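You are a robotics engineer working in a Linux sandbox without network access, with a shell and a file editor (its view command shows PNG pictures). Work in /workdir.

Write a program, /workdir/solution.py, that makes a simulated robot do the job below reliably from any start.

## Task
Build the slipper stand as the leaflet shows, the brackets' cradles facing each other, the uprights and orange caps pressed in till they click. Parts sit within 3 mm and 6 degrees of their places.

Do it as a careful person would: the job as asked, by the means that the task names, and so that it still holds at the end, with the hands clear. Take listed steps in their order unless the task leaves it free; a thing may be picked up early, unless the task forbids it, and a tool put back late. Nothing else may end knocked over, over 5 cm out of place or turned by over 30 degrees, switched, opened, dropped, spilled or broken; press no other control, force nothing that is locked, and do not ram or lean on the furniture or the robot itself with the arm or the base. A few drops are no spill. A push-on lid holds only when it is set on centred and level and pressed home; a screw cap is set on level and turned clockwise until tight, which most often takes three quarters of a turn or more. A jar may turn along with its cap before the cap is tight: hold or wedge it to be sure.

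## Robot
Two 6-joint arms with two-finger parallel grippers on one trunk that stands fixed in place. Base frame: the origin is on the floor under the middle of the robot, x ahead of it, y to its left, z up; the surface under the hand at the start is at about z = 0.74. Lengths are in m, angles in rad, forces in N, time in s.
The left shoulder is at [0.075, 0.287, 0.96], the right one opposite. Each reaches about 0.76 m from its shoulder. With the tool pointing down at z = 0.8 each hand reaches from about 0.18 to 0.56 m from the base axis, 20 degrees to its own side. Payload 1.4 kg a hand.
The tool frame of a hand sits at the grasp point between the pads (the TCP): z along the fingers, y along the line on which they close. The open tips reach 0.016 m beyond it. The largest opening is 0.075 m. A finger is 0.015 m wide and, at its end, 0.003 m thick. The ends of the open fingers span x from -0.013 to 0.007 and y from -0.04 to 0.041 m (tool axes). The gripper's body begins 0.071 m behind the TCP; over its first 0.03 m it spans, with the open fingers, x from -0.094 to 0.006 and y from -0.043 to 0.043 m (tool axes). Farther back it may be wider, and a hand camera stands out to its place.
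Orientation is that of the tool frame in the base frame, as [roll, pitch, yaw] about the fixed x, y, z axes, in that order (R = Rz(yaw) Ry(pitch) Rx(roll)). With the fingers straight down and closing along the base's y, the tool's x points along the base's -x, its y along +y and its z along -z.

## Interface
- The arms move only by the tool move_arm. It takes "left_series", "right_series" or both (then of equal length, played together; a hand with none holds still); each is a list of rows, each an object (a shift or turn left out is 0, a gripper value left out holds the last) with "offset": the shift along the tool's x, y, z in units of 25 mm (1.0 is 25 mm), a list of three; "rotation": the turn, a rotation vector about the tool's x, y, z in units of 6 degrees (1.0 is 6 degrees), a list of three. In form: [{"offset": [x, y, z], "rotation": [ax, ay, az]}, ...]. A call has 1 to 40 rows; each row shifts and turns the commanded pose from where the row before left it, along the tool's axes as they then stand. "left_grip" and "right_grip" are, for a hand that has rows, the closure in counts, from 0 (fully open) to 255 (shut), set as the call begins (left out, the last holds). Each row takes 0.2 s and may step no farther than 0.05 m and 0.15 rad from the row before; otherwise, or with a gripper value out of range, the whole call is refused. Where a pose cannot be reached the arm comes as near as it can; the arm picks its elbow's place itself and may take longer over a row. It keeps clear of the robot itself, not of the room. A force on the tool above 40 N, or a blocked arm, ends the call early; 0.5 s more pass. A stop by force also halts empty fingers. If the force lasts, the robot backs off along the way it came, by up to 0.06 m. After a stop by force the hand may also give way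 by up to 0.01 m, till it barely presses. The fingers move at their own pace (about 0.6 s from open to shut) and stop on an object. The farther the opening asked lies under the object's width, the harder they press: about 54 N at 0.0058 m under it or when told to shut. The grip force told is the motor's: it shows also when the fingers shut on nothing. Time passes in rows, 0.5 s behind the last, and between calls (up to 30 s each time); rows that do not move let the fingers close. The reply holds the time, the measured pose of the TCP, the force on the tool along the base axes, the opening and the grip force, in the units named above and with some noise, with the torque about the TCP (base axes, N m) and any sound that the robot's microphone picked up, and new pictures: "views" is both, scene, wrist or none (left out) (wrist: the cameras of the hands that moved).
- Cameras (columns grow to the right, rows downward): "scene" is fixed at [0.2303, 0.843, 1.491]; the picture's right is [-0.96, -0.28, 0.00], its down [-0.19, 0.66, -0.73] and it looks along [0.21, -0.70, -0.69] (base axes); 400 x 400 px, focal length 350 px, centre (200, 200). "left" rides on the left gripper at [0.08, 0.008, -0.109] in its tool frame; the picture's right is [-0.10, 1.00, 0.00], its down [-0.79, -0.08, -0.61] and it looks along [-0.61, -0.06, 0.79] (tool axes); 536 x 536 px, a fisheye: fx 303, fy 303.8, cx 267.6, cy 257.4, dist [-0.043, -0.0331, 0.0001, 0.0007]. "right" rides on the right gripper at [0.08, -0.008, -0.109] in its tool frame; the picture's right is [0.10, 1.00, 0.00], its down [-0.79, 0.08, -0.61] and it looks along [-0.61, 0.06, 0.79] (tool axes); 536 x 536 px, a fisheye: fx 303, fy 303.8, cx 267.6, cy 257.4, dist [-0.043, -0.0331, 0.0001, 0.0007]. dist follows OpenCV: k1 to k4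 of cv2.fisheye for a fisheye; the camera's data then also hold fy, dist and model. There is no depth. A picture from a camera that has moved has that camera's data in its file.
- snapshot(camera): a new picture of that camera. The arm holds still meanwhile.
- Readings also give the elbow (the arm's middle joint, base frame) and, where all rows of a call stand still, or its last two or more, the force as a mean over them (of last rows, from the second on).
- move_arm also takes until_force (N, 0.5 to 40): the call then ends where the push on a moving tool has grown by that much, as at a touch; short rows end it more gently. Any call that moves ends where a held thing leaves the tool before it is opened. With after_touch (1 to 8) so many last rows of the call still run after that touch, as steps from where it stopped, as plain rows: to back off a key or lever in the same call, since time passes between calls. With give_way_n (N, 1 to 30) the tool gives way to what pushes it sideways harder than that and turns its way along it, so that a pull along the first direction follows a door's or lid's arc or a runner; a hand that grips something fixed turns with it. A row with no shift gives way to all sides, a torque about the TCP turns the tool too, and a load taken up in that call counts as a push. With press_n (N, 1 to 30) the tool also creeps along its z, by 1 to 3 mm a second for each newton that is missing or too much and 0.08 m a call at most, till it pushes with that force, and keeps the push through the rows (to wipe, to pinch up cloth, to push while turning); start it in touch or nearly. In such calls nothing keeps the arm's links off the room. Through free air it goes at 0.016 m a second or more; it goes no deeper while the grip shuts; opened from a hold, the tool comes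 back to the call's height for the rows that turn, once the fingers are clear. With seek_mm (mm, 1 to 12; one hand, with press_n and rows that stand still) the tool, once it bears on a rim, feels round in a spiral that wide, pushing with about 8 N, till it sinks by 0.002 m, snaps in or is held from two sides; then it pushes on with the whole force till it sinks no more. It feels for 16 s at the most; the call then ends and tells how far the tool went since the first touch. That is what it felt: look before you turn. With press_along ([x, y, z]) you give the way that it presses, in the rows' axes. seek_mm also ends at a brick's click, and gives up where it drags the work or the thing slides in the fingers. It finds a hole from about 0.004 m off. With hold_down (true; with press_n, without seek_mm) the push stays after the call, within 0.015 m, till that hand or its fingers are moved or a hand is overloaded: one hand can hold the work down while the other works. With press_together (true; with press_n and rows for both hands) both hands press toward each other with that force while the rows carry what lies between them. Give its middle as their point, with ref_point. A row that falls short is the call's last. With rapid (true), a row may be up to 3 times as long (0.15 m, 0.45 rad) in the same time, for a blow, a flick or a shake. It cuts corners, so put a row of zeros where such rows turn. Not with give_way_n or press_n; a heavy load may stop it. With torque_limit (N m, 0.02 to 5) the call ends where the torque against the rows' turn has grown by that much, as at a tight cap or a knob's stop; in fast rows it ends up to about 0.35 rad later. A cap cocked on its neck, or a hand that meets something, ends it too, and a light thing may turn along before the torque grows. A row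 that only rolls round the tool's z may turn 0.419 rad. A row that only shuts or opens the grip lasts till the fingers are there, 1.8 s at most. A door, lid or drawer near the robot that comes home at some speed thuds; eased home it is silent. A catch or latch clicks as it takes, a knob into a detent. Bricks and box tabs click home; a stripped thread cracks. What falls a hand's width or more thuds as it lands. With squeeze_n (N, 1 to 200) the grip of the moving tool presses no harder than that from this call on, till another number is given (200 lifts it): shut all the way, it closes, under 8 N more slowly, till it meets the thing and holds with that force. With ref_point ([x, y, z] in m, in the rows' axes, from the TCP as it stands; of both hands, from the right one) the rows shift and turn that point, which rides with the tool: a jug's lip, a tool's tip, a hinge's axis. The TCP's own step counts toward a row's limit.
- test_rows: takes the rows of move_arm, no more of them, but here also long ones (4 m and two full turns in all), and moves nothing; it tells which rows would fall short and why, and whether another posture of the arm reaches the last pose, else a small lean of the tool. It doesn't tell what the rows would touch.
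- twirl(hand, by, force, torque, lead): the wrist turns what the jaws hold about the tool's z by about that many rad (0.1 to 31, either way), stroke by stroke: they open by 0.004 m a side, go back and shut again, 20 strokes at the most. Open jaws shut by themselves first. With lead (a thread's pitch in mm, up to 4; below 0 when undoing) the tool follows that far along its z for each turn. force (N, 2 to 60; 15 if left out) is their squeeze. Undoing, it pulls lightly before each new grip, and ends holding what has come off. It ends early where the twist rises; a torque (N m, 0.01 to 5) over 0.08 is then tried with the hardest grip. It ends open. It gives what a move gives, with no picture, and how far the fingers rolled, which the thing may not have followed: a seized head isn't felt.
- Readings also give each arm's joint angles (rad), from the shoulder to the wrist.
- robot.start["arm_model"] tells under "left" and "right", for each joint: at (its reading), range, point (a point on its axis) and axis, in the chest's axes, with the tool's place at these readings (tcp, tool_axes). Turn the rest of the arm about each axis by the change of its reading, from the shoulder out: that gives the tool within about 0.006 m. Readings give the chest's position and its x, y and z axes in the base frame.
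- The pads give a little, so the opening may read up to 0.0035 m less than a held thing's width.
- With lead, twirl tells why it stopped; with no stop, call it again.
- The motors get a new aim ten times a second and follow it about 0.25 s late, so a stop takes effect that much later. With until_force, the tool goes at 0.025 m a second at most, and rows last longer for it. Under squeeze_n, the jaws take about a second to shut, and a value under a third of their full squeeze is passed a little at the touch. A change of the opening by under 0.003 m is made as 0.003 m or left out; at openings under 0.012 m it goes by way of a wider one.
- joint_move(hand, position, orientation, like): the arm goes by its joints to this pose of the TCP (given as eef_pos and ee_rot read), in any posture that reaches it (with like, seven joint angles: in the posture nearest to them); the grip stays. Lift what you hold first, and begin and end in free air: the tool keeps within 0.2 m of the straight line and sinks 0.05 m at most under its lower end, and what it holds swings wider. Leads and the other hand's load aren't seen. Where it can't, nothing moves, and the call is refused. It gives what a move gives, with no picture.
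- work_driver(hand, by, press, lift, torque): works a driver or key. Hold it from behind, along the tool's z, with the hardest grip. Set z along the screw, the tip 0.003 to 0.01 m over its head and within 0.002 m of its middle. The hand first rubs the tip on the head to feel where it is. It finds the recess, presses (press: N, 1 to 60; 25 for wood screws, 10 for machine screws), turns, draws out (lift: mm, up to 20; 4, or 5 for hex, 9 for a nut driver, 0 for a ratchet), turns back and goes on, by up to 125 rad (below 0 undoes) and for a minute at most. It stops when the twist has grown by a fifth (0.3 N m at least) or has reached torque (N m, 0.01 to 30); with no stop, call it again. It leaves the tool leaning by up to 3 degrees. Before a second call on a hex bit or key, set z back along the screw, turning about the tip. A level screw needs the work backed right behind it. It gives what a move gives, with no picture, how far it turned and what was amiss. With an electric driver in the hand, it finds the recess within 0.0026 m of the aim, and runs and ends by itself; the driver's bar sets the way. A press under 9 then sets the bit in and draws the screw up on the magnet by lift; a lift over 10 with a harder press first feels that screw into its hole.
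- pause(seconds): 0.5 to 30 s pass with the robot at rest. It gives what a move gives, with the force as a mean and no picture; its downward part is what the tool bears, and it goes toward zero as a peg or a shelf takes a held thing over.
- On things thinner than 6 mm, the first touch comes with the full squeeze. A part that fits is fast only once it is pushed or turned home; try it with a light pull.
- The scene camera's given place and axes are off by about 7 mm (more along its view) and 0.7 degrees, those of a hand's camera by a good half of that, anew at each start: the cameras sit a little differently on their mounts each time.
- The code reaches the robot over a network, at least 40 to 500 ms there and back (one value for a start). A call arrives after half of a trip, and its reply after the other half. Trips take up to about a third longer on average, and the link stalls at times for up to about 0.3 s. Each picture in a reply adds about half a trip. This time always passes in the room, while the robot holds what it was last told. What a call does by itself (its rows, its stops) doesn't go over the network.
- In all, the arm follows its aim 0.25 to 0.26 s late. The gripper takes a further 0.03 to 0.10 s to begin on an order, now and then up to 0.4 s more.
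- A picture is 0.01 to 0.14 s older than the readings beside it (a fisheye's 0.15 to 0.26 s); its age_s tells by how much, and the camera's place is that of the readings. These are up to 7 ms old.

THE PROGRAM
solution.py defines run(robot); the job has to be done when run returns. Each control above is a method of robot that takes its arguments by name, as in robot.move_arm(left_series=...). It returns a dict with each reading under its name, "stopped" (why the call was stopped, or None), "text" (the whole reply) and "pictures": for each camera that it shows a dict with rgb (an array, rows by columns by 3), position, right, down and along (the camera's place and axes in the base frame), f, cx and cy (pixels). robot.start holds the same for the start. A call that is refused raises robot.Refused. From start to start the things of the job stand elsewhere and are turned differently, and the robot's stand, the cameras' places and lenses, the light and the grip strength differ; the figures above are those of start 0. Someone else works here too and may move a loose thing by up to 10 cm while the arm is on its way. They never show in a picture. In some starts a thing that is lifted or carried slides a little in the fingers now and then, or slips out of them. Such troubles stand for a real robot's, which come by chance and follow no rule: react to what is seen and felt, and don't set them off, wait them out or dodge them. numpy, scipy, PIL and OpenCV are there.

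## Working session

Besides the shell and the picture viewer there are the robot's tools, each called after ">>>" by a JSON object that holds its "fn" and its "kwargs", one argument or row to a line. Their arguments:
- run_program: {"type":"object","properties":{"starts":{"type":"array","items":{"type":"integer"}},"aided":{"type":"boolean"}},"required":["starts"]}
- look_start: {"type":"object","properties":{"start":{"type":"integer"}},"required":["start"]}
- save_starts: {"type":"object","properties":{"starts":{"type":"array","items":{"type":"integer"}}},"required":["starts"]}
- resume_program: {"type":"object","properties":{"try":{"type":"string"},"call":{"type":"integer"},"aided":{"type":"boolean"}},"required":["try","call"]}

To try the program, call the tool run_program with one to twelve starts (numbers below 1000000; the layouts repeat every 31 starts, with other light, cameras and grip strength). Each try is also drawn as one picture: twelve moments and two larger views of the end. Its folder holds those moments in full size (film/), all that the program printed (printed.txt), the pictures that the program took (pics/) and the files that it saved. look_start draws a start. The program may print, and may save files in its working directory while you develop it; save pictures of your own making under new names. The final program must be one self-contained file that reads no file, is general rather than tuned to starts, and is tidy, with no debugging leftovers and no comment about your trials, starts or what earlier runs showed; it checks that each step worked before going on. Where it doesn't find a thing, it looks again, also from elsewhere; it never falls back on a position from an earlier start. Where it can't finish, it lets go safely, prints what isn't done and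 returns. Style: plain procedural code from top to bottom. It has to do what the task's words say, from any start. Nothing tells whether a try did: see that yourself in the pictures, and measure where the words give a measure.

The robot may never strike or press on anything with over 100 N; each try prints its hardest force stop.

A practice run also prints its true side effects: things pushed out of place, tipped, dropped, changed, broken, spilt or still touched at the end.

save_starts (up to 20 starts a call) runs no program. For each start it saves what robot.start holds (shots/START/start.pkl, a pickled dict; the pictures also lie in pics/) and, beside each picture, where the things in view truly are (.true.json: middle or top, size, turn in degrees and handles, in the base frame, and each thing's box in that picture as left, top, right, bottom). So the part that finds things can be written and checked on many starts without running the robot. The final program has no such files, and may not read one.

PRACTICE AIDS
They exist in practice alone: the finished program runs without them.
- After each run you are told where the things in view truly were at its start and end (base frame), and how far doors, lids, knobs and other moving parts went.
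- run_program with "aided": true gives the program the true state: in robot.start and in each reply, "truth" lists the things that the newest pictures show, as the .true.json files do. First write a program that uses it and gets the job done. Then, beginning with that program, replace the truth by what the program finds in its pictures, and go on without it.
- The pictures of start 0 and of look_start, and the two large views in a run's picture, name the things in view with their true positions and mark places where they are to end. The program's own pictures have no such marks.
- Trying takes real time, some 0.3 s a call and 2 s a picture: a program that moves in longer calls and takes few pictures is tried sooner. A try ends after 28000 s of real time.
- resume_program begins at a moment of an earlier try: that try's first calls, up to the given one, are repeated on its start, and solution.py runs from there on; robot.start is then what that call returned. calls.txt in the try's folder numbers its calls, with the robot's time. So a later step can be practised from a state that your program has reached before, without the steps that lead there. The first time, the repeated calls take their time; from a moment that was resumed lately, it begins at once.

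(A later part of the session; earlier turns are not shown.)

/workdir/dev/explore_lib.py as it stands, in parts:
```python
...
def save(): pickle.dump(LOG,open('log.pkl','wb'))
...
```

>>> {"fn": "run_program", "kwargs": {
  "starts": [1069,1070,1071,1072,1073,1074,1075,1076,1077,1078,1094,1096]
}}

```text
start 1069: the program ran to its end; ended at 1131 s after 598 calls; force stops 0; side effects: none; picture: runs/030_start1069/film.png
truly, at the start (base frame, m): side bracket middle [0.476, -0.466, 0.752], turned -87.0 degrees; side bracket middle [0.405, -0.264, 0.772], turned 90.0 degrees; shelf rod middle [0.37, 0.231, 0.768], turned 0.0 degrees; shelf rod middle [0.37, 0.286, 0.768], turned 0.0 degrees; shelf rod middle [0.37, 0.341, 0.768], turned 0.0 degrees; shelf rod middle [0.37, 0.396, 0.768], turned 0.0 degrees; upright tube middle [0.405, -0.335, 0.827], turned -90.0 degrees; upright tube middle [0.405, -0.395, 0.827], turned -90.0 degrees; upright tube middle [0.485, -0.335, 0.827], turned -90.0 degrees; upright tube middle [0.485, -0.395, 0.827], turned -90.0 degrees; corner cap middle [0.321, -0.36, 0.764], turned 79.0 degrees; corner cap middle [0.245, -0.275, 0.768], turned -90.0 degrees; corner cap middle [0.256, -0.362, 0.764], turned -79.0 degrees; corner cap middle [0.332, -0.407, 0.764], turned 106.0 degrees; slipper stand bottom middle [0.4, 0.01, 0.775], turned -90.0 degrees; slipper stand board middle [0.37, 0.01, 0.755], turned -90.0 degrees
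truly, at the end (base frame, m): side bracket middle [0.403, 0.164, 0.928], turned -91.0 degrees; side bracket middle [0.397, -0.135, 0.928], turned 89.0 degrees; shelf rod middle [0.337, 0.017, 0.929], turned -91.0 degrees; shelf rod middle [0.463, 0.014, 0.929], turned -91.0 degrees; shelf rod middle [0.421, 0.015, 0.929], turned -91.0 degrees; shelf rod middle [0.379, 0.016, 0.929], turned -91.0 degrees; upright tube middle [0.499, 0.162, 0.853], turned -25.0 degrees; upright tube middle [0.492, -0.138, 0.853], turned 105.0 degrees; upright tube middle [0.302, -0.133, 0.853], turned -84.0 degrees; corner cap middle [0.492, -0.138, 0.95], turned 158.0 degrees; corner cap middle [0.498, 0.163, 0.95], turned -10.0 degrees; corner cap middle [0.302, -0.133, 0.95], turned 2.0 degrees; corner cap middle [0.308, 0.167, 0.95], turned -129.0 degrees; blue football shirt middle [0.566, 0.55, 0.782], its own corners (two of the hem, then the upper outer ends) [[0.502, 0.558, 0.746], [0.581, 0.574, 0.745], [0.594, 0.477, 0.77], [0.51, 0.601, 0.745]], the middle of its top edge [0.658, 0.49, 0.746], 15% lying open; small laundry basket middle [0.565, 0.545, 0.782], turned -90.0 degrees
A bracket is not where it was last seen.
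The stand is built.

start 1070: the program ran to its end; ended at 1057 s after 604 calls; force stops 0; side effects: none; picture: runs/030_start1070/film.png
truly, at the start (base frame, m): side bracket middle [0.455, -0.106, 0.772], turned -90.0 degrees; side bracket middle [0.455, -0.164, 0.772], turned 90.0 degrees; shelf rod middle [0.42, 0.331, 0.768], turned 0.0 degrees; shelf rod middle [0.42, 0.386, 0.768], turned 0.0 degrees; shelf rod middle [0.42, 0.441, 0.768], turned 0.0 degrees; shelf rod middle [0.42, 0.496, 0.768], turned 0.0 degrees; upright tube middle [0.455, -0.235, 0.827], turned -90.0 degrees; upright tube middle [0.455, -0.295, 0.827], turned -90.0 degrees; upright tube middle [0.535, -0.235, 0.827], turned -90.0 degrees; upright tube middle [0.535, -0.295, 0.827], turned -90.0 degrees; corner cap middle [0.286, -0.145, 0.764], turned 141.0 degrees; corner cap middle [0.419, -0.285, 0.764], turned -112.0 degrees; corner cap middle [0.411, -0.23, 0.764], turned 162.0 degrees; corner cap middle [0.341, -0.296, 0.764], turned -126.0 degrees; slipper stand bottom middle [0.45, 0.11, 0.775], turned -90.0 degrees; slipper stand board middle [0.42, 0.11, 0.755], turned -90.0 degrees
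truly, at the end (base frame, m): side bracket middle [0.418, 0.259, 0.928], turned -86.0 degrees; side bracket middle [0.44, -0.039, 0.928], turned 94.0 degrees; shelf rod middle [0.366, 0.106, 0.929], turned -86.0 degrees; shelf rod middle [0.492, 0.116, 0.929], turned -86.0 degrees; shelf rod middle [0.451, 0.113, 0.929], turned -86.0 degrees; shelf rod middle [0.409, 0.109, 0.929], turned -86.0 degrees; upright tube middle [0.513, 0.267, 0.853], turned -36.0 degrees; upright tube middle [0.323, 0.253, 0.853], turned -36.0 degrees; upright tube middle [0.345, -0.047, 0.853], turned -78.0 degrees; upright tube middle [0.535, -0.033, 0.853], turned -68.0 degrees; corner cap middle [0.513, 0.267, 0.95], turned -140.0 degrees; corner cap middle [0.535, -0.032, 0.95], turned -72.0 degrees; corner cap middle [0.324, 0.253, 0.95], turned -135.0 degrees; corner cap middle [0.346, -0.047, 0.95], turned -88.0 degrees; slipper stand bottom middle [0.429, 0.11, 0.775], turned -86.0 degrees
The stand is built.

start 1071: the program ran to its end; ended at 1091 s after 589 calls; force stops 0; side effects: none; picture: runs/030_start1071/film.png
truly, at the start (base frame, m): side bracket middle [0.405, -0.205, 0.772], turned -90.0 degrees; side bracket middle [0.495, -0.245, 0.77], turned 89.0 degrees; shelf rod middle [0.37, 0.231, 0.768], turned 0.0 degrees; shelf rod middle [0.37, 0.286, 0.768], turned 0.0 degrees; shelf rod middle [0.37, 0.341, 0.768], turned 0.0 degrees; shelf rod middle [0.37, 0.396, 0.768], turned 0.0 degrees; upright tube middle [0.405, -0.335, 0.827], turned -90.0 degrees; upright tube middle [0.405, -0.395, 0.827], turned -90.0 degrees; upright tube middle [0.485, -0.335, 0.827], turned -90.0 degrees; upright tube middle [0.485, -0.395, 0.827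], turned -90.0 degrees; corner cap middle [0.352, -0.32, 0.764], turned 64.0 degrees; corner cap middle [0.319, -0.405, 0.764], turned 32.0 degrees; corner cap middle [0.285, -0.343, 0.764], turned 169.0 degrees; corner cap middle [0.446, -0.339, 0.764], turned 87.0 degrees; slipper stand bottom middle [0.4, 0.01, 0.775], turned -90.0 degrees; slipper stand board middle [0.37, 0.01, 0.755], turned -90.0 degrees
truly, at the end (base frame, m): side bracket middle [0.402, 0.162, 0.928], turned -90.0 degrees; side bracket middle [0.401, -0.137, 0.928], turned 90.0 degrees; shelf rod middle [0.339, 0.013, 0.929], turned -90.0 degrees; shelf rod middle [0.464, 0.013, 0.929], turned -90.0 degrees; shelf rod middle [0.423, 0.013, 0.929], turned -90.0 degrees; shelf rod middle [0.381, 0.013, 0.929], turned -90.0 degrees; upright tube middle [0.497, 0.162, 0.853], turned -25.0 degrees; upright tube middle [0.496, -0.138, 0.853], turned 107.0 degrees; upright tube middle [0.306, -0.138, 0.853], turned -83.0 degrees; corner cap middle [0.307, 0.163, 0.95], turned 84.0 degrees; corner cap middle [0.496, -0.138, 0.95], turned 105.0 degrees; corner cap middle [0.306, -0.137, 0.95], turned -87.0 degrees; corner cap middle [0.497, 0.162, 0.95], turned 153.0 degrees; blue football shirt middle [0.566, 0.55, 0.782], its own corners (two of the hem, then the upper outer ends) [[0.502, 0.558, 0.746], [0.581, 0.574, 0.745], [0.594, 0.477, 0.77], [0.51, 0.601, 0.745]], the middle of its top edge [0.658, 0.49, 0.746], 15% lying open; small laundry basket middle [0.565, 0.545, 0.782], turned -90.0 degrees
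The stand is built.

start 1072: the program ran to its end; ended at 1632 s after 786 calls; force stops 0; side effects: none; picture: runs/030_start1072/film.png
truly, at the start (base frame, m): side bracket middle [0.555, -0.206, 0.772], turned -90.0 degrees; side bracket middle [0.555, -0.264, 0.772], turned 90.0 degrees; shelf rod middle [0.52, 0.231, 0.768], turned 0.0 degrees; shelf rod middle [0.52, 0.286, 0.768], turned 0.0 degrees; shelf rod middle [0.52, 0.341, 0.768], turned 0.0 degrees; shelf rod middle [0.52, 0.396, 0.768], turned 0.0 degrees; upright tube middle [0.555, -0.335, 0.827], turned -90.0 degrees; upright tube middle [0.555, -0.395, 0.827], turned -90.0 degrees; upright tube middle [0.635, -0.335, 0.827], turned -90.0 degrees; upright tube middle [0.635, -0.395, 0.827], turned -90.0 degrees; corner cap middle [0.395, -0.215, 0.768], turned -90.0 degrees; corner cap middle [0.377, -0.302, 0.764], turned 149.0 degrees; corner cap middle [0.479, -0.334, 0.764], turned -103.0 degrees; corner cap middle [0.488, -0.417, 0.764], turned 158.0 degrees
truly, at the end (base frame, m): side bracket middle [0.55, 0.159, 0.928], turned -90.0 degrees; side bracket middle [0.551, -0.14, 0.928], turned 90.0 degrees; shelf rod middle [0.488, 0.01, 0.929], turned -90.0 degrees; shelf rod middle [0.614, 0.011, 0.929], turned -90.0 degrees; shelf rod middle [0.571, 0.011, 0.929], turned -90.0 degrees; shelf rod middle [0.53, 0.01, 0.929], turned -90.0 degrees; upright tube middle [0.644, 0.16, 0.853], turned -22.0 degrees; upright tube middle [0.646, -0.14, 0.853], turned -54.0 degrees; upright tube middle [0.456, -0.141, 0.853], turned -67.0 degrees; corner cap middle [0.455, 0.159, 0.95], turned -42.0 degrees; corner cap middle [0.646, -0.14, 0.95], turned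 -34.0 degrees; corner cap middle [0.645, 0.161, 0.95], turned -30.0 degrees; corner cap middle [0.456, -0.141, 0.95], turned 155.0 degrees
A cap is not where it was last seen.
The stand is built.

start 1073: the program ran to its end; ended at 1367 s after 682 calls; force stops 0; side effects: none; picture: runs/030_start1073/film.png
truly, at the start (base frame, m): side bracket middle [0.405, -0.156, 0.772], turned -90.0 degrees; side bracket middle [0.405, -0.214, 0.772], turned 90.0 degrees; shelf rod middle [0.37, 0.281, 0.768], turned 0.0 degrees; shelf rod middle [0.37, 0.336, 0.768], turned 0.0 degrees; shelf rod middle [0.37, 0.391, 0.768], turned 0.0 degrees; shelf rod middle [0.37, 0.446, 0.768], turned 0.0 degrees; upright tube middle [0.405, -0.285, 0.827], turned -90.0 degrees; upright tube middle [0.405, -0.345, 0.827], turned -90.0 degrees; upright tube middle [0.485, -0.285, 0.827], turned -90.0 degrees; upright tube middle [0.485, -0.345, 0.827], turned -90.0 degrees; corner cap middle [0.266, -0.224, 0.764], turned -155.0 degrees; corner cap middle [0.349, -0.26, 0.764], turned -37.0 degrees; corner cap middle [0.35, -0.349, 0.764], turned 83.0 degrees; corner cap middle [0.28, -0.328, 0.764], turned -90.0 degrees; slipper stand bottom middle [0.4, 0.06, 0.775], turned -90.0 degrees; slipper stand board middle [0.37, 0.06, 0.755], turned -90.0 degrees
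truly, at the end (base frame, m): side bracket middle [0.401, 0.209, 0.928], turned -90.0 degrees; side bracket middle [0.401, -0.089, 0.928], turned 90.0 degrees; shelf rod middle [0.422, 0.061, 0.929], turned -90.0 degrees; shelf rod middle [0.464, 0.061, 0.929], turned -90.0 degrees; shelf rod middle [0.338, 0.059, 0.929], turned -90.0 degrees; shelf rod middle [0.38, 0.061, 0.929], turned -90.0 degrees; upright tube middle [0.496, 0.21, 0.853], turned -1.0 degrees; upright tube middle [0.306, 0.21, 0.853], turned -19.0 degrees; upright tube middle [0.495, -0.09, 0.853], turned 124.0 degrees; upright tube middle [0.305, -0.09, 0.853], turned 89.0 degrees; corner cap middle [0.496, -0.09, 0.95], turned -33.0 degrees; corner cap middle [0.496, 0.21, 0.95], turned 10.0 degrees; corner cap middle [0.306, 0.21, 0.95], turned -140.0 degrees; corner cap middle [0.306, -0.09, 0.95], turned 48.0 degrees; blue football shirt middle [0.566, 0.6, 0.782], its own corners (two of the hem, then the upper outer ends) [[0.502, 0.607, 0.746], [0.581, 0.624, 0.745], [0.594, 0.526, 0.77], [0.511, 0.651, 0.745]], the middle of its top edge [0.659, 0.54, 0.746], 15% lying open; small laundry basket middle [0.565, 0.595, 0.782], turned -90.0 degrees
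A rod has slipped out of the left hand.
The stand is built.

start 1074: the program ran to its end; ended at 1608 s after 779 calls; force stops 0; side effects: none; picture: runs/030_start1074/film.png
truly, at the start (base frame, m): side bracket middle [0.505, -0.256, 0.772], turned -90.0 degrees; side bracket middle [0.505, -0.314, 0.772], turned 90.0 degrees; shelf rod middle [0.47, 0.181, 0.768], turned 0.0 degrees; shelf rod middle [0.47, 0.236, 0.768], turned 0.0 degrees; shelf rod middle [0.47, 0.291, 0.768], turned 0.0 degrees; shelf rod middle [0.47, 0.346, 0.768], turned 0.0 degrees; upright tube middle [0.505, -0.385, 0.827], turned -90.0 degrees; upright tube middle [0.505, -0.445, 0.827], turned -90.0 degrees; upright tube middle [0.585, -0.385, 0.827], turned -90.0 degrees; upright tube middle [0.585, -0.445, 0.827], turned -90.0 degrees; corner cap middle [0.369, -0.264, 0.764], turned 75.0 degrees; corner cap middle [0.385, -0.362, 0.764], turned -113.0 degrees; corner cap middle [0.444, -0.372, 0.764], turned -110.0 degrees; corner cap middle [0.377, -0.421, 0.764], turned -6.0 degrees; blue football shirt middle [0.666, 0.5, 0.782], its own corners (two of the hem, then the upper outer ends) [[0.602, 0.507, 0.746], [0.681, 0.524, 0.745], [0.694, 0.426, 0.77], [0.611, 0.551, 0.745]], the middle of its top edge [0.759, 0.44, 0.746], 15% lying open; small laundry basket middle [0.665, 0.495, 0.782], turned -90.0 degrees
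truly, at the end (base frame, m): side bracket middle [0.498, 0.108, 0.928], turned -90.0 degrees; side bracket middle [0.501, -0.191, 0.928], turned 90.0 degrees; shelf rod middle [0.436, -0.041, 0.929], turned -90.0 degrees; shelf rod middle [0.52, -0.04, 0.929], turned -90.0 degrees; shelf rod middle [0.562, -0.04, 0.929], turned -90.0 degrees; shelf rod middle [0.479, -0.041, 0.929], turned -90.0 degrees; upright tube middle [0.593, 0.11, 0.853], turned -39.0 degrees; upright tube middle [0.595, -0.19, 0.853], turned -68.0 degrees; upright tube middle [0.405, -0.192, 0.853], turned -76.0 degrees; corner cap middle [0.596, -0.191, 0.95], turned 48.0 degrees; corner cap middle [0.406, -0.192, 0.95], turned -78.0 degrees; corner cap middle [0.593, 0.11, 0.95], turned 119.0 degrees
A cap has slipped out of the left hand.
A cap is not where it was last seen.
The stand is built.

start 1075: the program ran to its end; ended at 1483 s after 716 calls; force stops 0; side effects: none; picture: runs/030_start1075/film.png
truly, at the start (base frame, m): side bracket middle [0.455, -0.156, 0.772], turned -90.0 degrees; side bracket middle [0.455, -0.214, 0.772], turned 90.0 degrees; shelf rod middle [0.42, 0.281, 0.768], turned 0.0 degrees; shelf rod middle [0.42, 0.336, 0.768], turned 0.0 degrees; shelf rod middle [0.42, 0.391, 0.768], turned 0.0 degrees; shelf rod middle [0.42, 0.446, 0.768], turned 0.0 degrees; upright tube middle [0.455, -0.285, 0.827], turned -90.0 degrees; upright tube middle [0.455, -0.345, 0.827], turned -90.0 degrees; upright tube middle [0.535, -0.285, 0.827], turned -90.0 degrees; upright tube middle [0.535, -0.345, 0.827], turned -90.0 degrees; corner cap middle [0.387, -0.332, 0.764], turned -88.0 degrees; corner cap middle [0.49, -0.267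, 0.764], turned 38.0 degrees; corner cap middle [0.359, -0.371, 0.764], turned -81.0 degrees; corner cap middle [0.489, -0.319, 0.764], turned 74.0 degrees; slipper stand bottom middle [0.45, 0.06, 0.775], turned -90.0 degrees; slipper stand board middle [0.42, 0.06, 0.755], turned -90.0 degrees
truly, at the end (base frame, m): side bracket middle [0.451, 0.211, 0.928], turned -89.0 degrees; side bracket middle [0.456, -0.088, 0.928], turned 91.0 degrees; shelf rod middle [0.39, 0.06, 0.929], turned -89.0 degrees; shelf rod middle [0.516, 0.063, 0.929], turned -89.0 degrees; shelf rod middle [0.474, 0.062, 0.929], turned -89.0 degrees; shelf rod middle [0.433, 0.061, 0.929], turned -89.0 degrees; upright tube middle [0.546, 0.212, 0.853], turned -44.0 degrees; upright tube middle [0.356, 0.21, 0.853], turned -17.0 degrees; upright tube middle [0.361, -0.09, 0.853], turned -27.0 degrees; upright tube middle [0.551, -0.088, 0.853], turned -71.0 degrees; corner cap middle [0.551, -0.087, 0.95], turned -108.0 degrees; corner cap middle [0.356, 0.21, 0.95], turned 78.0 degrees; corner cap middle [0.361, -0.09, 0.95], turned -39.0 degrees; corner cap middle [0.546, 0.213, 0.95], turned -165.0 degrees
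A bracket is not where it was last seen.
The stand is built.

start 1076: the program ran to its end; ended at 1553 s after 698 calls; force stops 0; side effects: none; picture: runs/030_start1076/film.png
truly, at the start (base frame, m): side bracket middle [0.555, -0.205, 0.772], turned -90.0 degrees; side bracket middle [0.555, -0.264, 0.772], turned 90.0 degrees; shelf rod middle [0.52, 0.231, 0.768], turned 0.0 degrees; shelf rod middle [0.52, 0.286, 0.768], turned 0.0 degrees; shelf rod middle [0.52, 0.341, 0.768], turned 0.0 degrees; shelf rod middle [0.52, 0.396, 0.768], turned 0.0 degrees; upright tube middle [0.555, -0.335, 0.827], turned -90.0 degrees; upright tube middle [0.555, -0.395, 0.827], turned -90.0 degrees; upright tube middle [0.635, -0.335, 0.827], turned -90.0 degrees; upright tube middle [0.635, -0.395, 0.827], turned -90.0 degrees; corner cap middle [0.419, -0.235, 0.764], turned 116.0 degrees; corner cap middle [0.469, -0.399, 0.764], turned 102.0 degrees; corner cap middle [0.475, -0.332, 0.764], turned -5.0 degrees; corner cap middle [0.373, -0.384, 0.764], turned -124.0 degrees
truly, at the end (base frame, m): side bracket middle [0.554, 0.16, 0.928], turned -91.0 degrees; side bracket middle [0.546, -0.138, 0.928], turned 89.0 degrees; shelf rod middle [0.487, 0.013, 0.929], turned -92.0 degrees; shelf rod middle [0.613, 0.01, 0.929], turned -92.0 degrees; shelf rod middle [0.571, 0.011, 0.929], turned -91.0 degrees; shelf rod middle [0.529, 0.012, 0.929], turned -92.0 degrees; upright tube middle [0.648, 0.158, 0.853], turned -21.0 degrees; upright tube middle [0.458, 0.163, 0.853], turned -31.0 degrees; upright tube middle [0.641, -0.142, 0.853], turned -72.0 degrees; upright tube middle [0.451, -0.137, 0.853], turned -51.0 degrees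; corner cap middle [0.649, 0.159, 0.95], turned 133.0 degrees; corner cap middle [0.459, 0.163, 0.95], turned 147.0 degrees; corner cap middle [0.641, -0.141, 0.95], turned 27.0 degrees; corner cap middle [0.451, -0.137, 0.95], turned 13.0 degrees
A cap is not where it was last seen.
The stand is built.

start 1077: the program ran to its end; ended at 1184 s after 646 calls; force stops 0; side effects: none; picture: runs/030_start1077/film.png
truly, at the start (base frame, m): side bracket middle [0.535, -0.196, 0.772], turned -94.0 degrees; side bracket middle [0.505, -0.264, 0.772], turned 90.0 degrees; shelf rod middle [0.47, 0.231, 0.768], turned 0.0 degrees; shelf rod middle [0.47, 0.286, 0.768], turned 0.0 degrees; shelf rod middle [0.47, 0.341, 0.768], turned 0.0 degrees; shelf rod middle [0.47, 0.396, 0.768], turned 0.0 degrees; upright tube middle [0.505, -0.335, 0.827], turned -90.0 degrees; upright tube middle [0.505, -0.395, 0.827], turned -90.0 degrees; upright tube middle [0.585, -0.335, 0.827], turned -90.0 degrees; upright tube middle [0.585, -0.395, 0.827], turned -90.0 degrees; corner cap middle [0.391, -0.422, 0.764], turned 130.0 degrees; corner cap middle [0.428, -0.338, 0.764], turned -7.0 degrees; corner cap middle [0.547, -0.374, 0.764], turned -174.0 degrees; corner cap middle [0.446, -0.381, 0.764], turned 45.0 degrees
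truly, at the end (base frame, m): side bracket middle [0.499, 0.161, 0.928], turned -90.0 degrees; side bracket middle [0.497, -0.138, 0.928], turned 90.0 degrees; shelf rod middle [0.435, 0.013, 0.929], turned -90.0 degrees; shelf rod middle [0.562, 0.012, 0.929], turned -90.0 degrees; shelf rod middle [0.519, 0.012, 0.929], turned -90.0 degrees; shelf rod middle [0.477, 0.012, 0.929], turned -90.0 degrees; upright tube middle [0.594, 0.16, 0.853], turned -39.0 degrees; upright tube middle [0.404, 0.162, 0.853], turned -25.0 degrees; upright tube middle [0.592, -0.139, 0.853], turned -61.0 degrees; upright tube middle [0.402, -0.138, 0.853], turned -50.0 degrees; corner cap middle [0.402, -0.138, 0.95], turned 168.0 degrees; corner cap middle [0.592, -0.14, 0.95], turned 13.0 degrees; corner cap middle [0.594, 0.161, 0.95], turned -84.0 degrees; corner cap middle [0.404, 0.162, 0.95], turned 137.0 degrees
The stand is built.

start 1078: the program ran to its end; ended at 1105 s after 562 calls; force stops 0; side effects: none; picture: runs/030_start1078/film.png
truly, at the start (base frame, m): side bracket middle [0.505, -0.106, 0.772], turned -90.0 degrees; side bracket middle [0.505, -0.164, 0.772], turned 90.0 degrees; shelf rod middle [0.47, 0.331, 0.768], turned 0.0 degrees; shelf rod middle [0.47, 0.386, 0.768], turned 0.0 degrees; shelf rod middle [0.47, 0.441, 0.768], turned 0.0 degrees; shelf rod middle [0.47, 0.496, 0.768], turned 0.0 degrees; upright tube middle [0.505, -0.235, 0.827], turned -90.0 degrees; upright tube middle [0.505, -0.295, 0.827], turned -90.0 degrees; upright tube middle [0.585, -0.235, 0.827], turned -90.0 degrees; upright tube middle [0.585, -0.295, 0.827], turned -90.0 degrees; corner cap middle [0.393, -0.226, 0.764], turned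 1.0 degrees; corner cap middle [0.445, -0.208, 0.764], turned -154.0 degrees; corner cap middle [0.452, -0.307, 0.764], turned -23.0 degrees; corner cap middle [0.341, -0.196, 0.764], turned -155.0 degrees; stiff brush middle [0.221, -0.848, 0.802], turned 79.0 degrees; slipper stand bottom middle [0.5, 0.11, 0.775], turned -90.0 degrees
truly, at the end (base frame, m): side bracket middle [0.5, 0.261, 0.928], turned -90.0 degrees; side bracket middle [0.5, -0.037, 0.928], turned 90.0 degrees; shelf rod middle [0.437, 0.113, 0.929], turned -90.0 degrees; shelf rod middle [0.563, 0.112, 0.929], turned -90.0 degrees; shelf rod middle [0.521, 0.113, 0.929], turned -90.0 degrees; shelf rod middle [0.479, 0.113, 0.929], turned -90.0 degrees; upright tube middle [0.406, 0.262, 0.853], turned -36.0 degrees; upright tube middle [0.404, -0.038, 0.853], turned -69.0 degrees; upright tube middle [0.594, -0.039, 0.853], turned -70.0 degrees; corner cap middle [0.595, 0.261, 0.95], turned 56.0 degrees; corner cap middle [0.595, -0.038, 0.95], turned -130.0 degrees; corner cap middle [0.405, -0.038, 0.95], turned 9.0 degrees; corner cap middle [0.405, 0.262, 0.95], turned -74.0 degrees
The stand is built.

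start 1094: the program ran to its end; ended at 1471 s after 702 calls; force stops 0; side effects: none; picture: runs/030_start1094/film.png
truly, at the start (base frame, m): side bracket middle [0.405, -0.106, 0.772], turned -90.0 degrees; side bracket middle [0.405, -0.164, 0.772], turned 90.0 degrees; shelf rod middle [0.37, 0.331, 0.768], turned 0.0 degrees; shelf rod middle [0.37, 0.386, 0.768], turned 0.0 degrees; shelf rod middle [0.37, 0.441, 0.768], turned 0.0 degrees; shelf rod middle [0.37, 0.496, 0.768], turned 0.0 degrees; upright tube middle [0.405, -0.235, 0.827], turned -90.0 degrees; upright tube middle [0.405, -0.295, 0.827], turned -90.0 degrees; upright tube middle [0.485, -0.235, 0.827], turned -90.0 degrees; upright tube middle [0.485, -0.295, 0.827], turned -90.0 degrees; corner cap middle [0.32, -0.22, 0.764], turned 146.0 degrees; corner cap middle [0.339, -0.321, 0.764], turned 102.0 degrees; corner cap middle [0.446, -0.202, 0.764], turned 92.0 degrees; corner cap middle [0.232, -0.143, 0.764], turned 21.0 degrees; slipper stand bottom middle [0.4, 0.11, 0.775], turned -90.0 degrees; slipper stand board middle [0.37, 0.11, 0.755], turned -90.0 degrees
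truly, at the end (base frame, m): side bracket middle [0.393, 0.261, 0.928], turned -88.0 degrees; side bracket middle [0.403, -0.038, 0.928], turned 92.0 degrees; shelf rod middle [0.334, 0.109, 0.929], turned -88.0 degrees; shelf rod middle [0.461, 0.114, 0.929], turned -88.0 degrees; shelf rod middle [0.419, 0.112, 0.929], turned -88.0 degrees; shelf rod middle [0.377, 0.111, 0.929], turned -88.0 degrees; upright tube middle [0.497, -0.035, 0.853], turned -85.0 degrees; upright tube middle [0.297, 0.258, 0.853], turned -6.0 degrees; upright tube middle [0.308, -0.042, 0.853], turned 85.0 degrees; corner cap middle [0.308, -0.042, 0.95], turned 76.0 degrees; corner cap middle [0.298, 0.258, 0.95], turned 101.0 degrees; corner cap middle [0.488, 0.264, 0.95], turned 128.0 degrees; corner cap middle [0.498, -0.035, 0.95], turned -15.0 degrees; slipper stand bottom middle [0.397, 0.111, 0.775], turned -88.0 degrees
A cap is not where it was last seen.
The stand is built.

start 1096: the program ran to its end; ended at 1073 s after 548 calls; force stops 0; side effects: none; picture: runs/030_start1096/film.png
truly, at the start (base frame, m): side bracket middle [0.505, -0.055, 0.772], turned -90.0 degrees; side bracket middle [0.505, -0.114, 0.772], turned 90.0 degrees; shelf rod middle [0.47, 0.381, 0.768], turned 0.0 degrees; shelf rod middle [0.47, 0.436, 0.768], turned 0.0 degrees; shelf rod middle [0.47, 0.491, 0.768], turned 0.0 degrees; shelf rod middle [0.47, 0.546, 0.768], turned 0.0 degrees; upright tube middle [0.505, -0.185, 0.827], turned -90.0 degrees; upright tube middle [0.505, -0.245, 0.827], turned -90.0 degrees; upright tube middle [0.585, -0.185, 0.827], turned -90.0 degrees; upright tube middle [0.585, -0.245, 0.827], turned -90.0 degrees; corner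 cap middle [0.356, -0.166, 0.764], turned 125.0 degrees; corner cap middle [0.345, -0.125, 0.768], turned -90.0 degrees; corner cap middle [0.457, -0.251, 0.764], turned -98.0 degrees; corner cap middle [0.381, -0.241, 0.764], turned -176.0 degrees; slipper stand bottom middle [0.5, 0.16, 0.775], turned -90.0 degrees; slipper stand board middle [0.47, 0.16, 0.755], turned -90.0 degrees
truly, at the end (base frame, m): side bracket middle [0.502, 0.31, 0.928], turned -90.0 degrees; side bracket middle [0.499, 0.011, 0.928], turned 89.0 degrees; shelf rod middle [0.438, 0.162, 0.929], turned -91.0 degrees; shelf rod middle [0.564, 0.16, 0.929], turned -91.0 degrees; shelf rod middle [0.522, 0.161, 0.929], turned -91.0 degrees; shelf rod middle [0.48, 0.161, 0.929], turned -91.0 degrees; upright tube middle [0.597, 0.31, 0.853], turned -39.0 degrees; upright tube middle [0.407, 0.311, 0.853], turned -47.0 degrees; upright tube middle [0.404, 0.011, 0.853], turned -60.0 degrees; upright tube middle [0.594, 0.01, 0.853], turned -82.0 degrees; corner cap middle [0.407, 0.311, 0.95], turned -150.0 degrees; corner cap middle [0.597, 0.309, 0.95], turned -30.0 degrees; corner cap middle [0.594, 0.01, 0.95], turned -107.0 degrees; corner cap middle [0.404, 0.012, 0.95], turned -145.0 degrees
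The stand is built.
```

```bash
cd /workdir && md5sum solution.py && wc -l solution.py && ls runs | tail -15 && ls runs/030_start1074 && ls runs/030_start1074/pics | tail -12 && tail -25 runs/030_start1074/printed.txt && cat dev/sheet.py
```

```text
09b3e22b92602dc8f74c9facbce9557d  solution.py
1884 solution.py
028_start1068
029_start1063
029_start1065
030_start1069
030_start1070
030_start1071
030_start1072
030_start1073
030_start1074
030_start1075
030_start1076
030_start1077
030_start1078
030_start1094
030_start1096
calls.txt
film
film.png
pics
printed.txt
solution.py
804_right.json
804_right.png
807_right.json
807_right.png
809_right.json
809_right.png
827_right.json
827_right.png
830_right.json
830_right.png
832_right.json
832_right.png
A cap has slipped out of the left hand.
A cap is not where it was last seen.
The stand is built.
import glob,re,sys
from PIL import Image, ImageDraw
d,a,b,step=sys.argv[1],*map(int,sys.argv[2:5])
num=lambda x:int(re.match(r'\d+',x.split('/')[-1]).group())
f=[x for x in sorted(glob.glob('/workdir/runs/'+d+'/pics/*.png'),key=num) if a<=num(x)<=b][::step]
S=190; W=Image.new('RGB',(10*S,S*((len(f)+9)//10)))
for i,x in enumerate(f):
    im=Image.open(x).convert('RGB').crop((68,0,468,400)).resize((S,S),Image.LANCZOS); ImageDraw.Draw(im).text((2,S-12),x.split('/')[-1][:-4],fill=(255,255,0)); W.paste(im,(i%10*S,i//10*S))
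W.save('/workdir/v/a.png'); print(len(f))
```

```bash
cd /workdir && cat > dev/last.py <<'E'
import glob,re,sys
from PIL import Image, ImageDraw
num=lambda x:int(re.match(r'\d+',x.split('/')[-1]).group())
d=sys.argv[1]; n=int(sys.argv[2])
f=sorted(glob.glob('/workdir/runs/'+d+'/pics/*.png'),key=num)[-n:]
S=400; C=4; W=Image.new('RGB',(C*S,S*((len(f)+C-1)//C)))
for i,x in enumerate(f):
    im=Image.open(x).convert('RGB').resize((S,S),Image.LANCZOS); ImageDraw.Draw(im).text((2,S-12),x.split('/')[-1][:-4],fill=(255,255,0)); W.paste(im,(i%C*S,i//C*S))
W.save('/workdir/v/a.png'); print(len(f))
E
python dev/last.py 030_start1074 12
```

```text
12
```

View /workdir/runs/030_start1074/film.png

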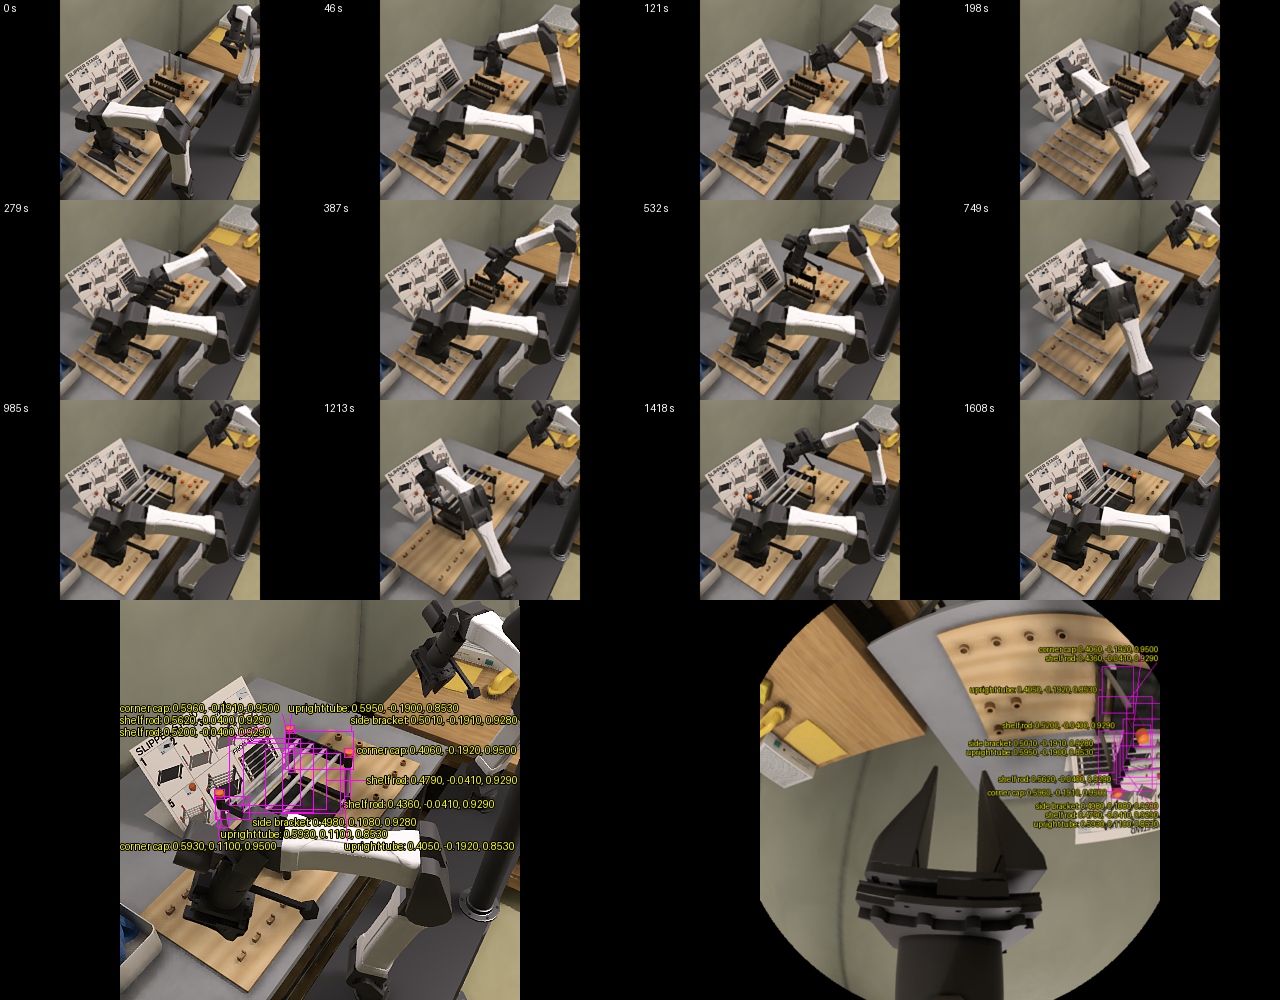

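View /workdir/v/a.png

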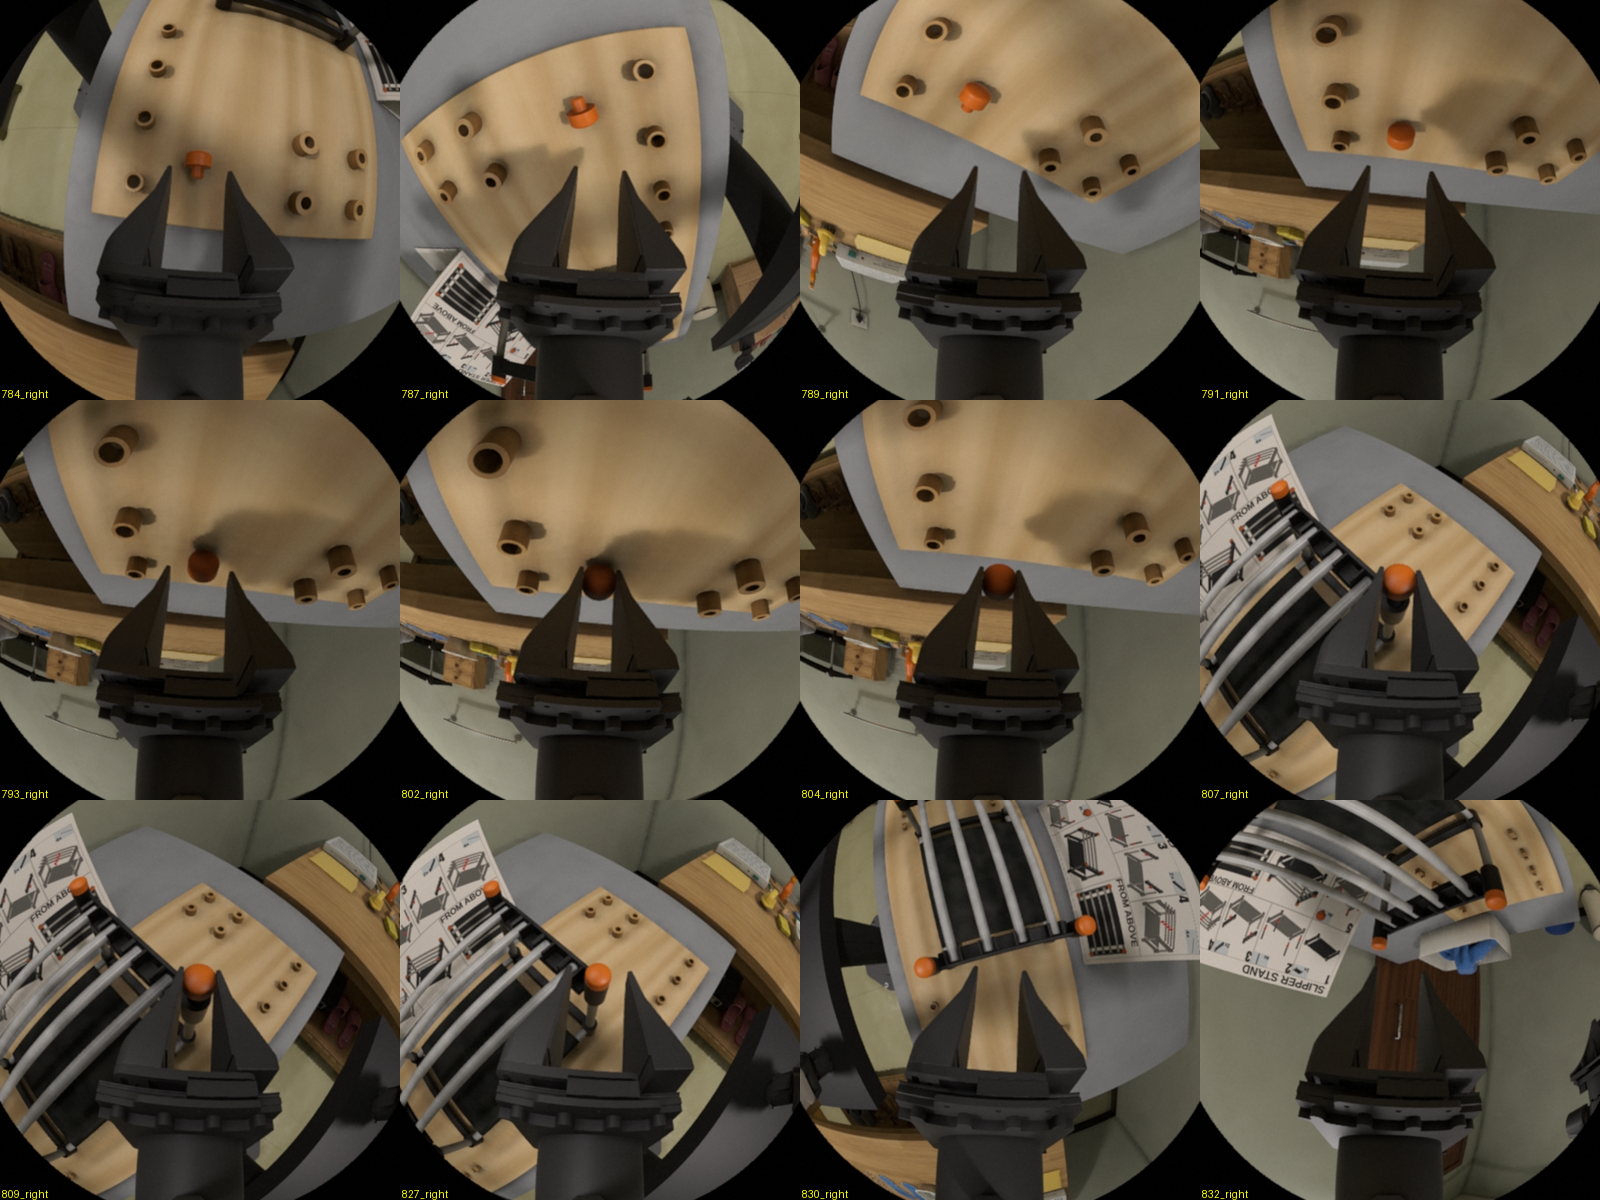

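```bash
cd /workdir && python - <<'E'
import glob,re
from PIL import Image, ImageDraw
num=lambda x:int(re.match(r'\d+',x.split('/')[-1]).group())
S=536
W=Image.new('RGB',(3*S,2*S))
for i,s in enumerate([1069,1071,1072,1074,1078,1094]):
    f=sorted(glob.glob(f'runs/030_start{s}/pics/*.png'),key=num)
    x=f[-1]
    im=Image.open(x).convert('RGB'); ImageDraw.Draw(im).text((2,S-12),f'{s} '+x.split('/')[-1][:-4],fill=(255,255,0)); W.paste(im,(i%3*S,i//3*S))
    print(s,[y.split('/')[-1] for y in f[-3:]], open(f'runs/030_start{s}/printed.txt').read().strip().splitlines())
W.save('v/a.png')
E
for s in 1069 1070 1071 1072 1073 1074 1075 1076 1077 1078 1094 1096; do echo $s clicks $(grep -ci click runs/030_start$s/calls.txt) thuds $(grep -ci thud runs/030_start$s/calls.txt) $(md5sum < runs/030_start$s/solution.py); done; head -5 runs/030_start1074/calls.txt
```

```text
1069 ['640_right.png', '642_right.png', '646_left.png'] ['A bracket is not where it was last seen.', 'The stand is built.']
1071 ['631_right.png', '633_right.png', '636_left.png'] ['The stand is built.']
1072 ['835_right.png', '838_right.png', '841_left.png'] ['A cap is not where it was last seen.', 'The stand is built.']
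1074 ['827_right.png', '830_right.png', '832_right.png'] ['A cap has slipped out of the left hand.', 'A cap is not where it was last seen.', 'The stand is built.']
1078 ['606_right.png', '608_right.png', '611_left.png'] ['The stand is built.']
1094 ['736_right.png', '749_right.png', '753_left.png'] ['A cap is not where it was last seen.', 'The stand is built.']
1069 clicks 0 thuds 0 09b3e22b92602dc8f74c9facbce9557d -
1070 clicks 0 thuds 0 09b3e22b92602dc8f74c9facbce9557d -
1071 clicks 0 thuds 0 09b3e22b92602dc8f74c9facbce9557d -
1072 clicks 0 thuds 0 09b3e22b92602dc8f74c9facbce9557d -
1073 clicks 0 thuds 0 09b3e22b92602dc8f74c9facbce9557d -
1074 clicks 0 thuds 0 09b3e22b92602dc8f74c9facbce9557d -
1075 clicks 0 thuds 0 09b3e22b92602dc8f74c9facbce9557d -
1076 clicks 0 thuds 0 09b3e22b92602dc8f74c9facbce9557d -
1077 clicks 0 thuds 0 09b3e22b92602dc8f74c9facbce9557d -
1078 clicks 0 thuds 0 09b3e22b92602dc8f74c9facbce9557d -
1094 clicks 0 thuds 0 09b3e22b92602dc8f74c9facbce9557d -
1096 clicks 0 thuds 0 09b3e22b92602dc8f74c9facbce9557d -
1 4.3 s move_arm
2 8.7 s move_arm
3 9.0 s snapshot
4 18.1 s move_arm
5 18.4 s snapshot
```

View /workdir/v/a.png

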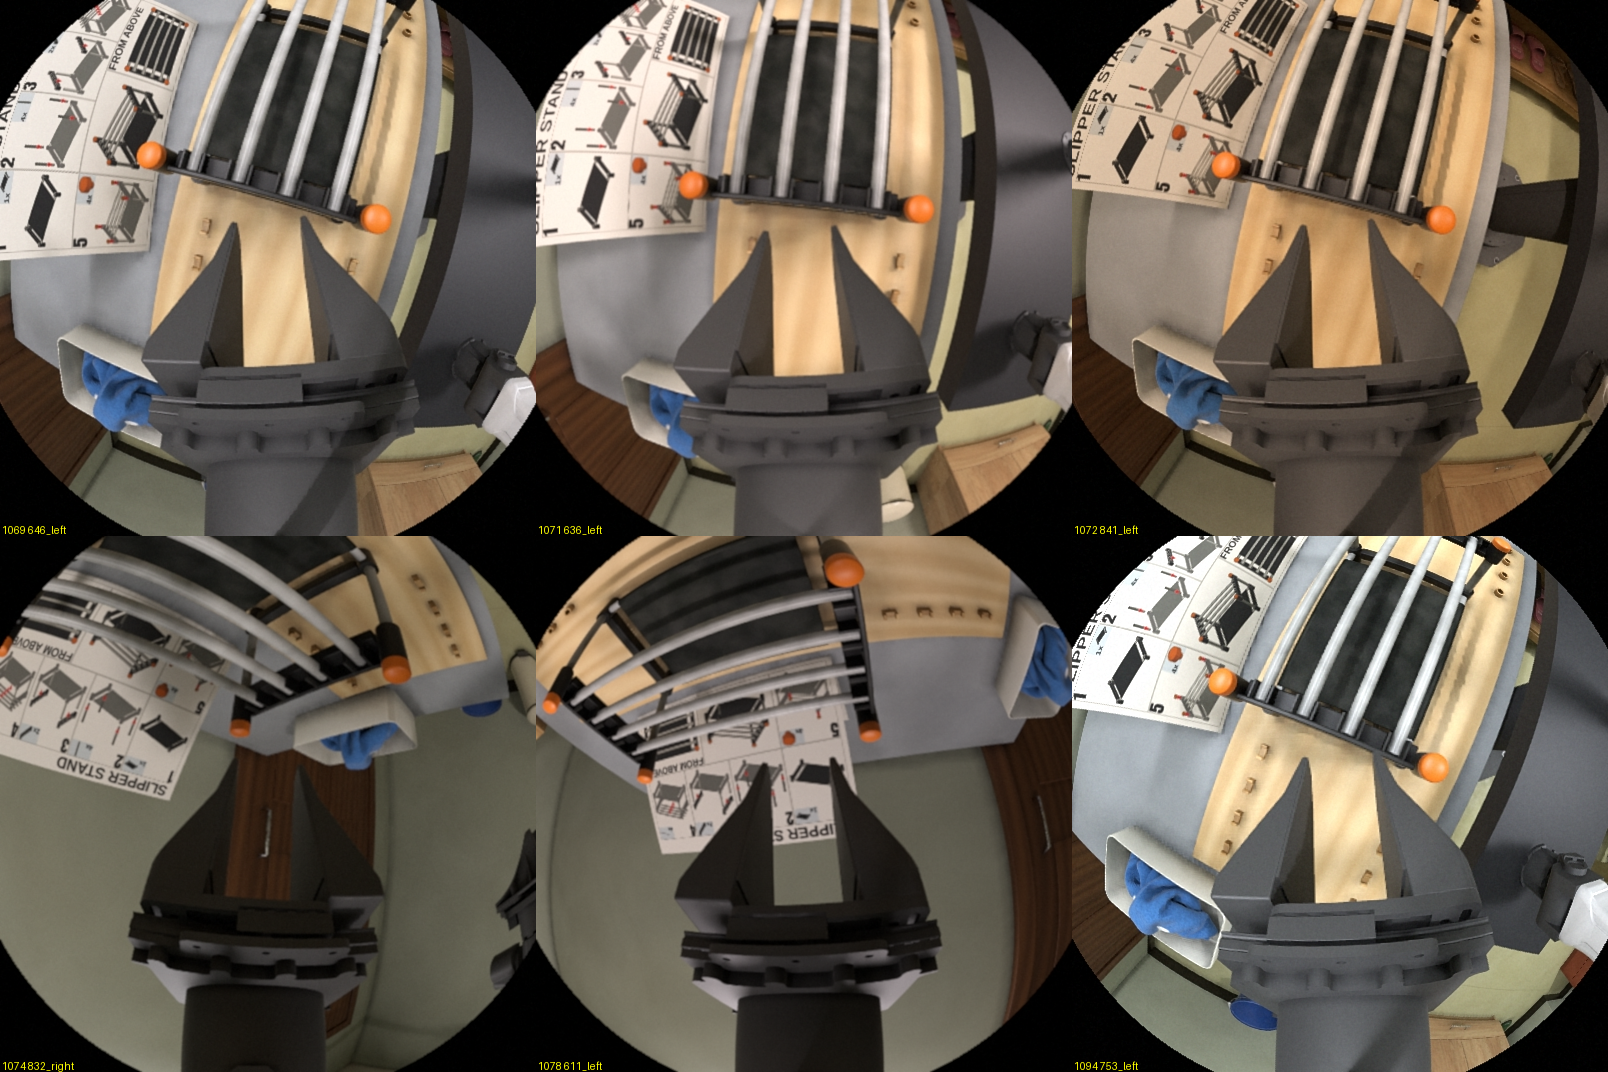

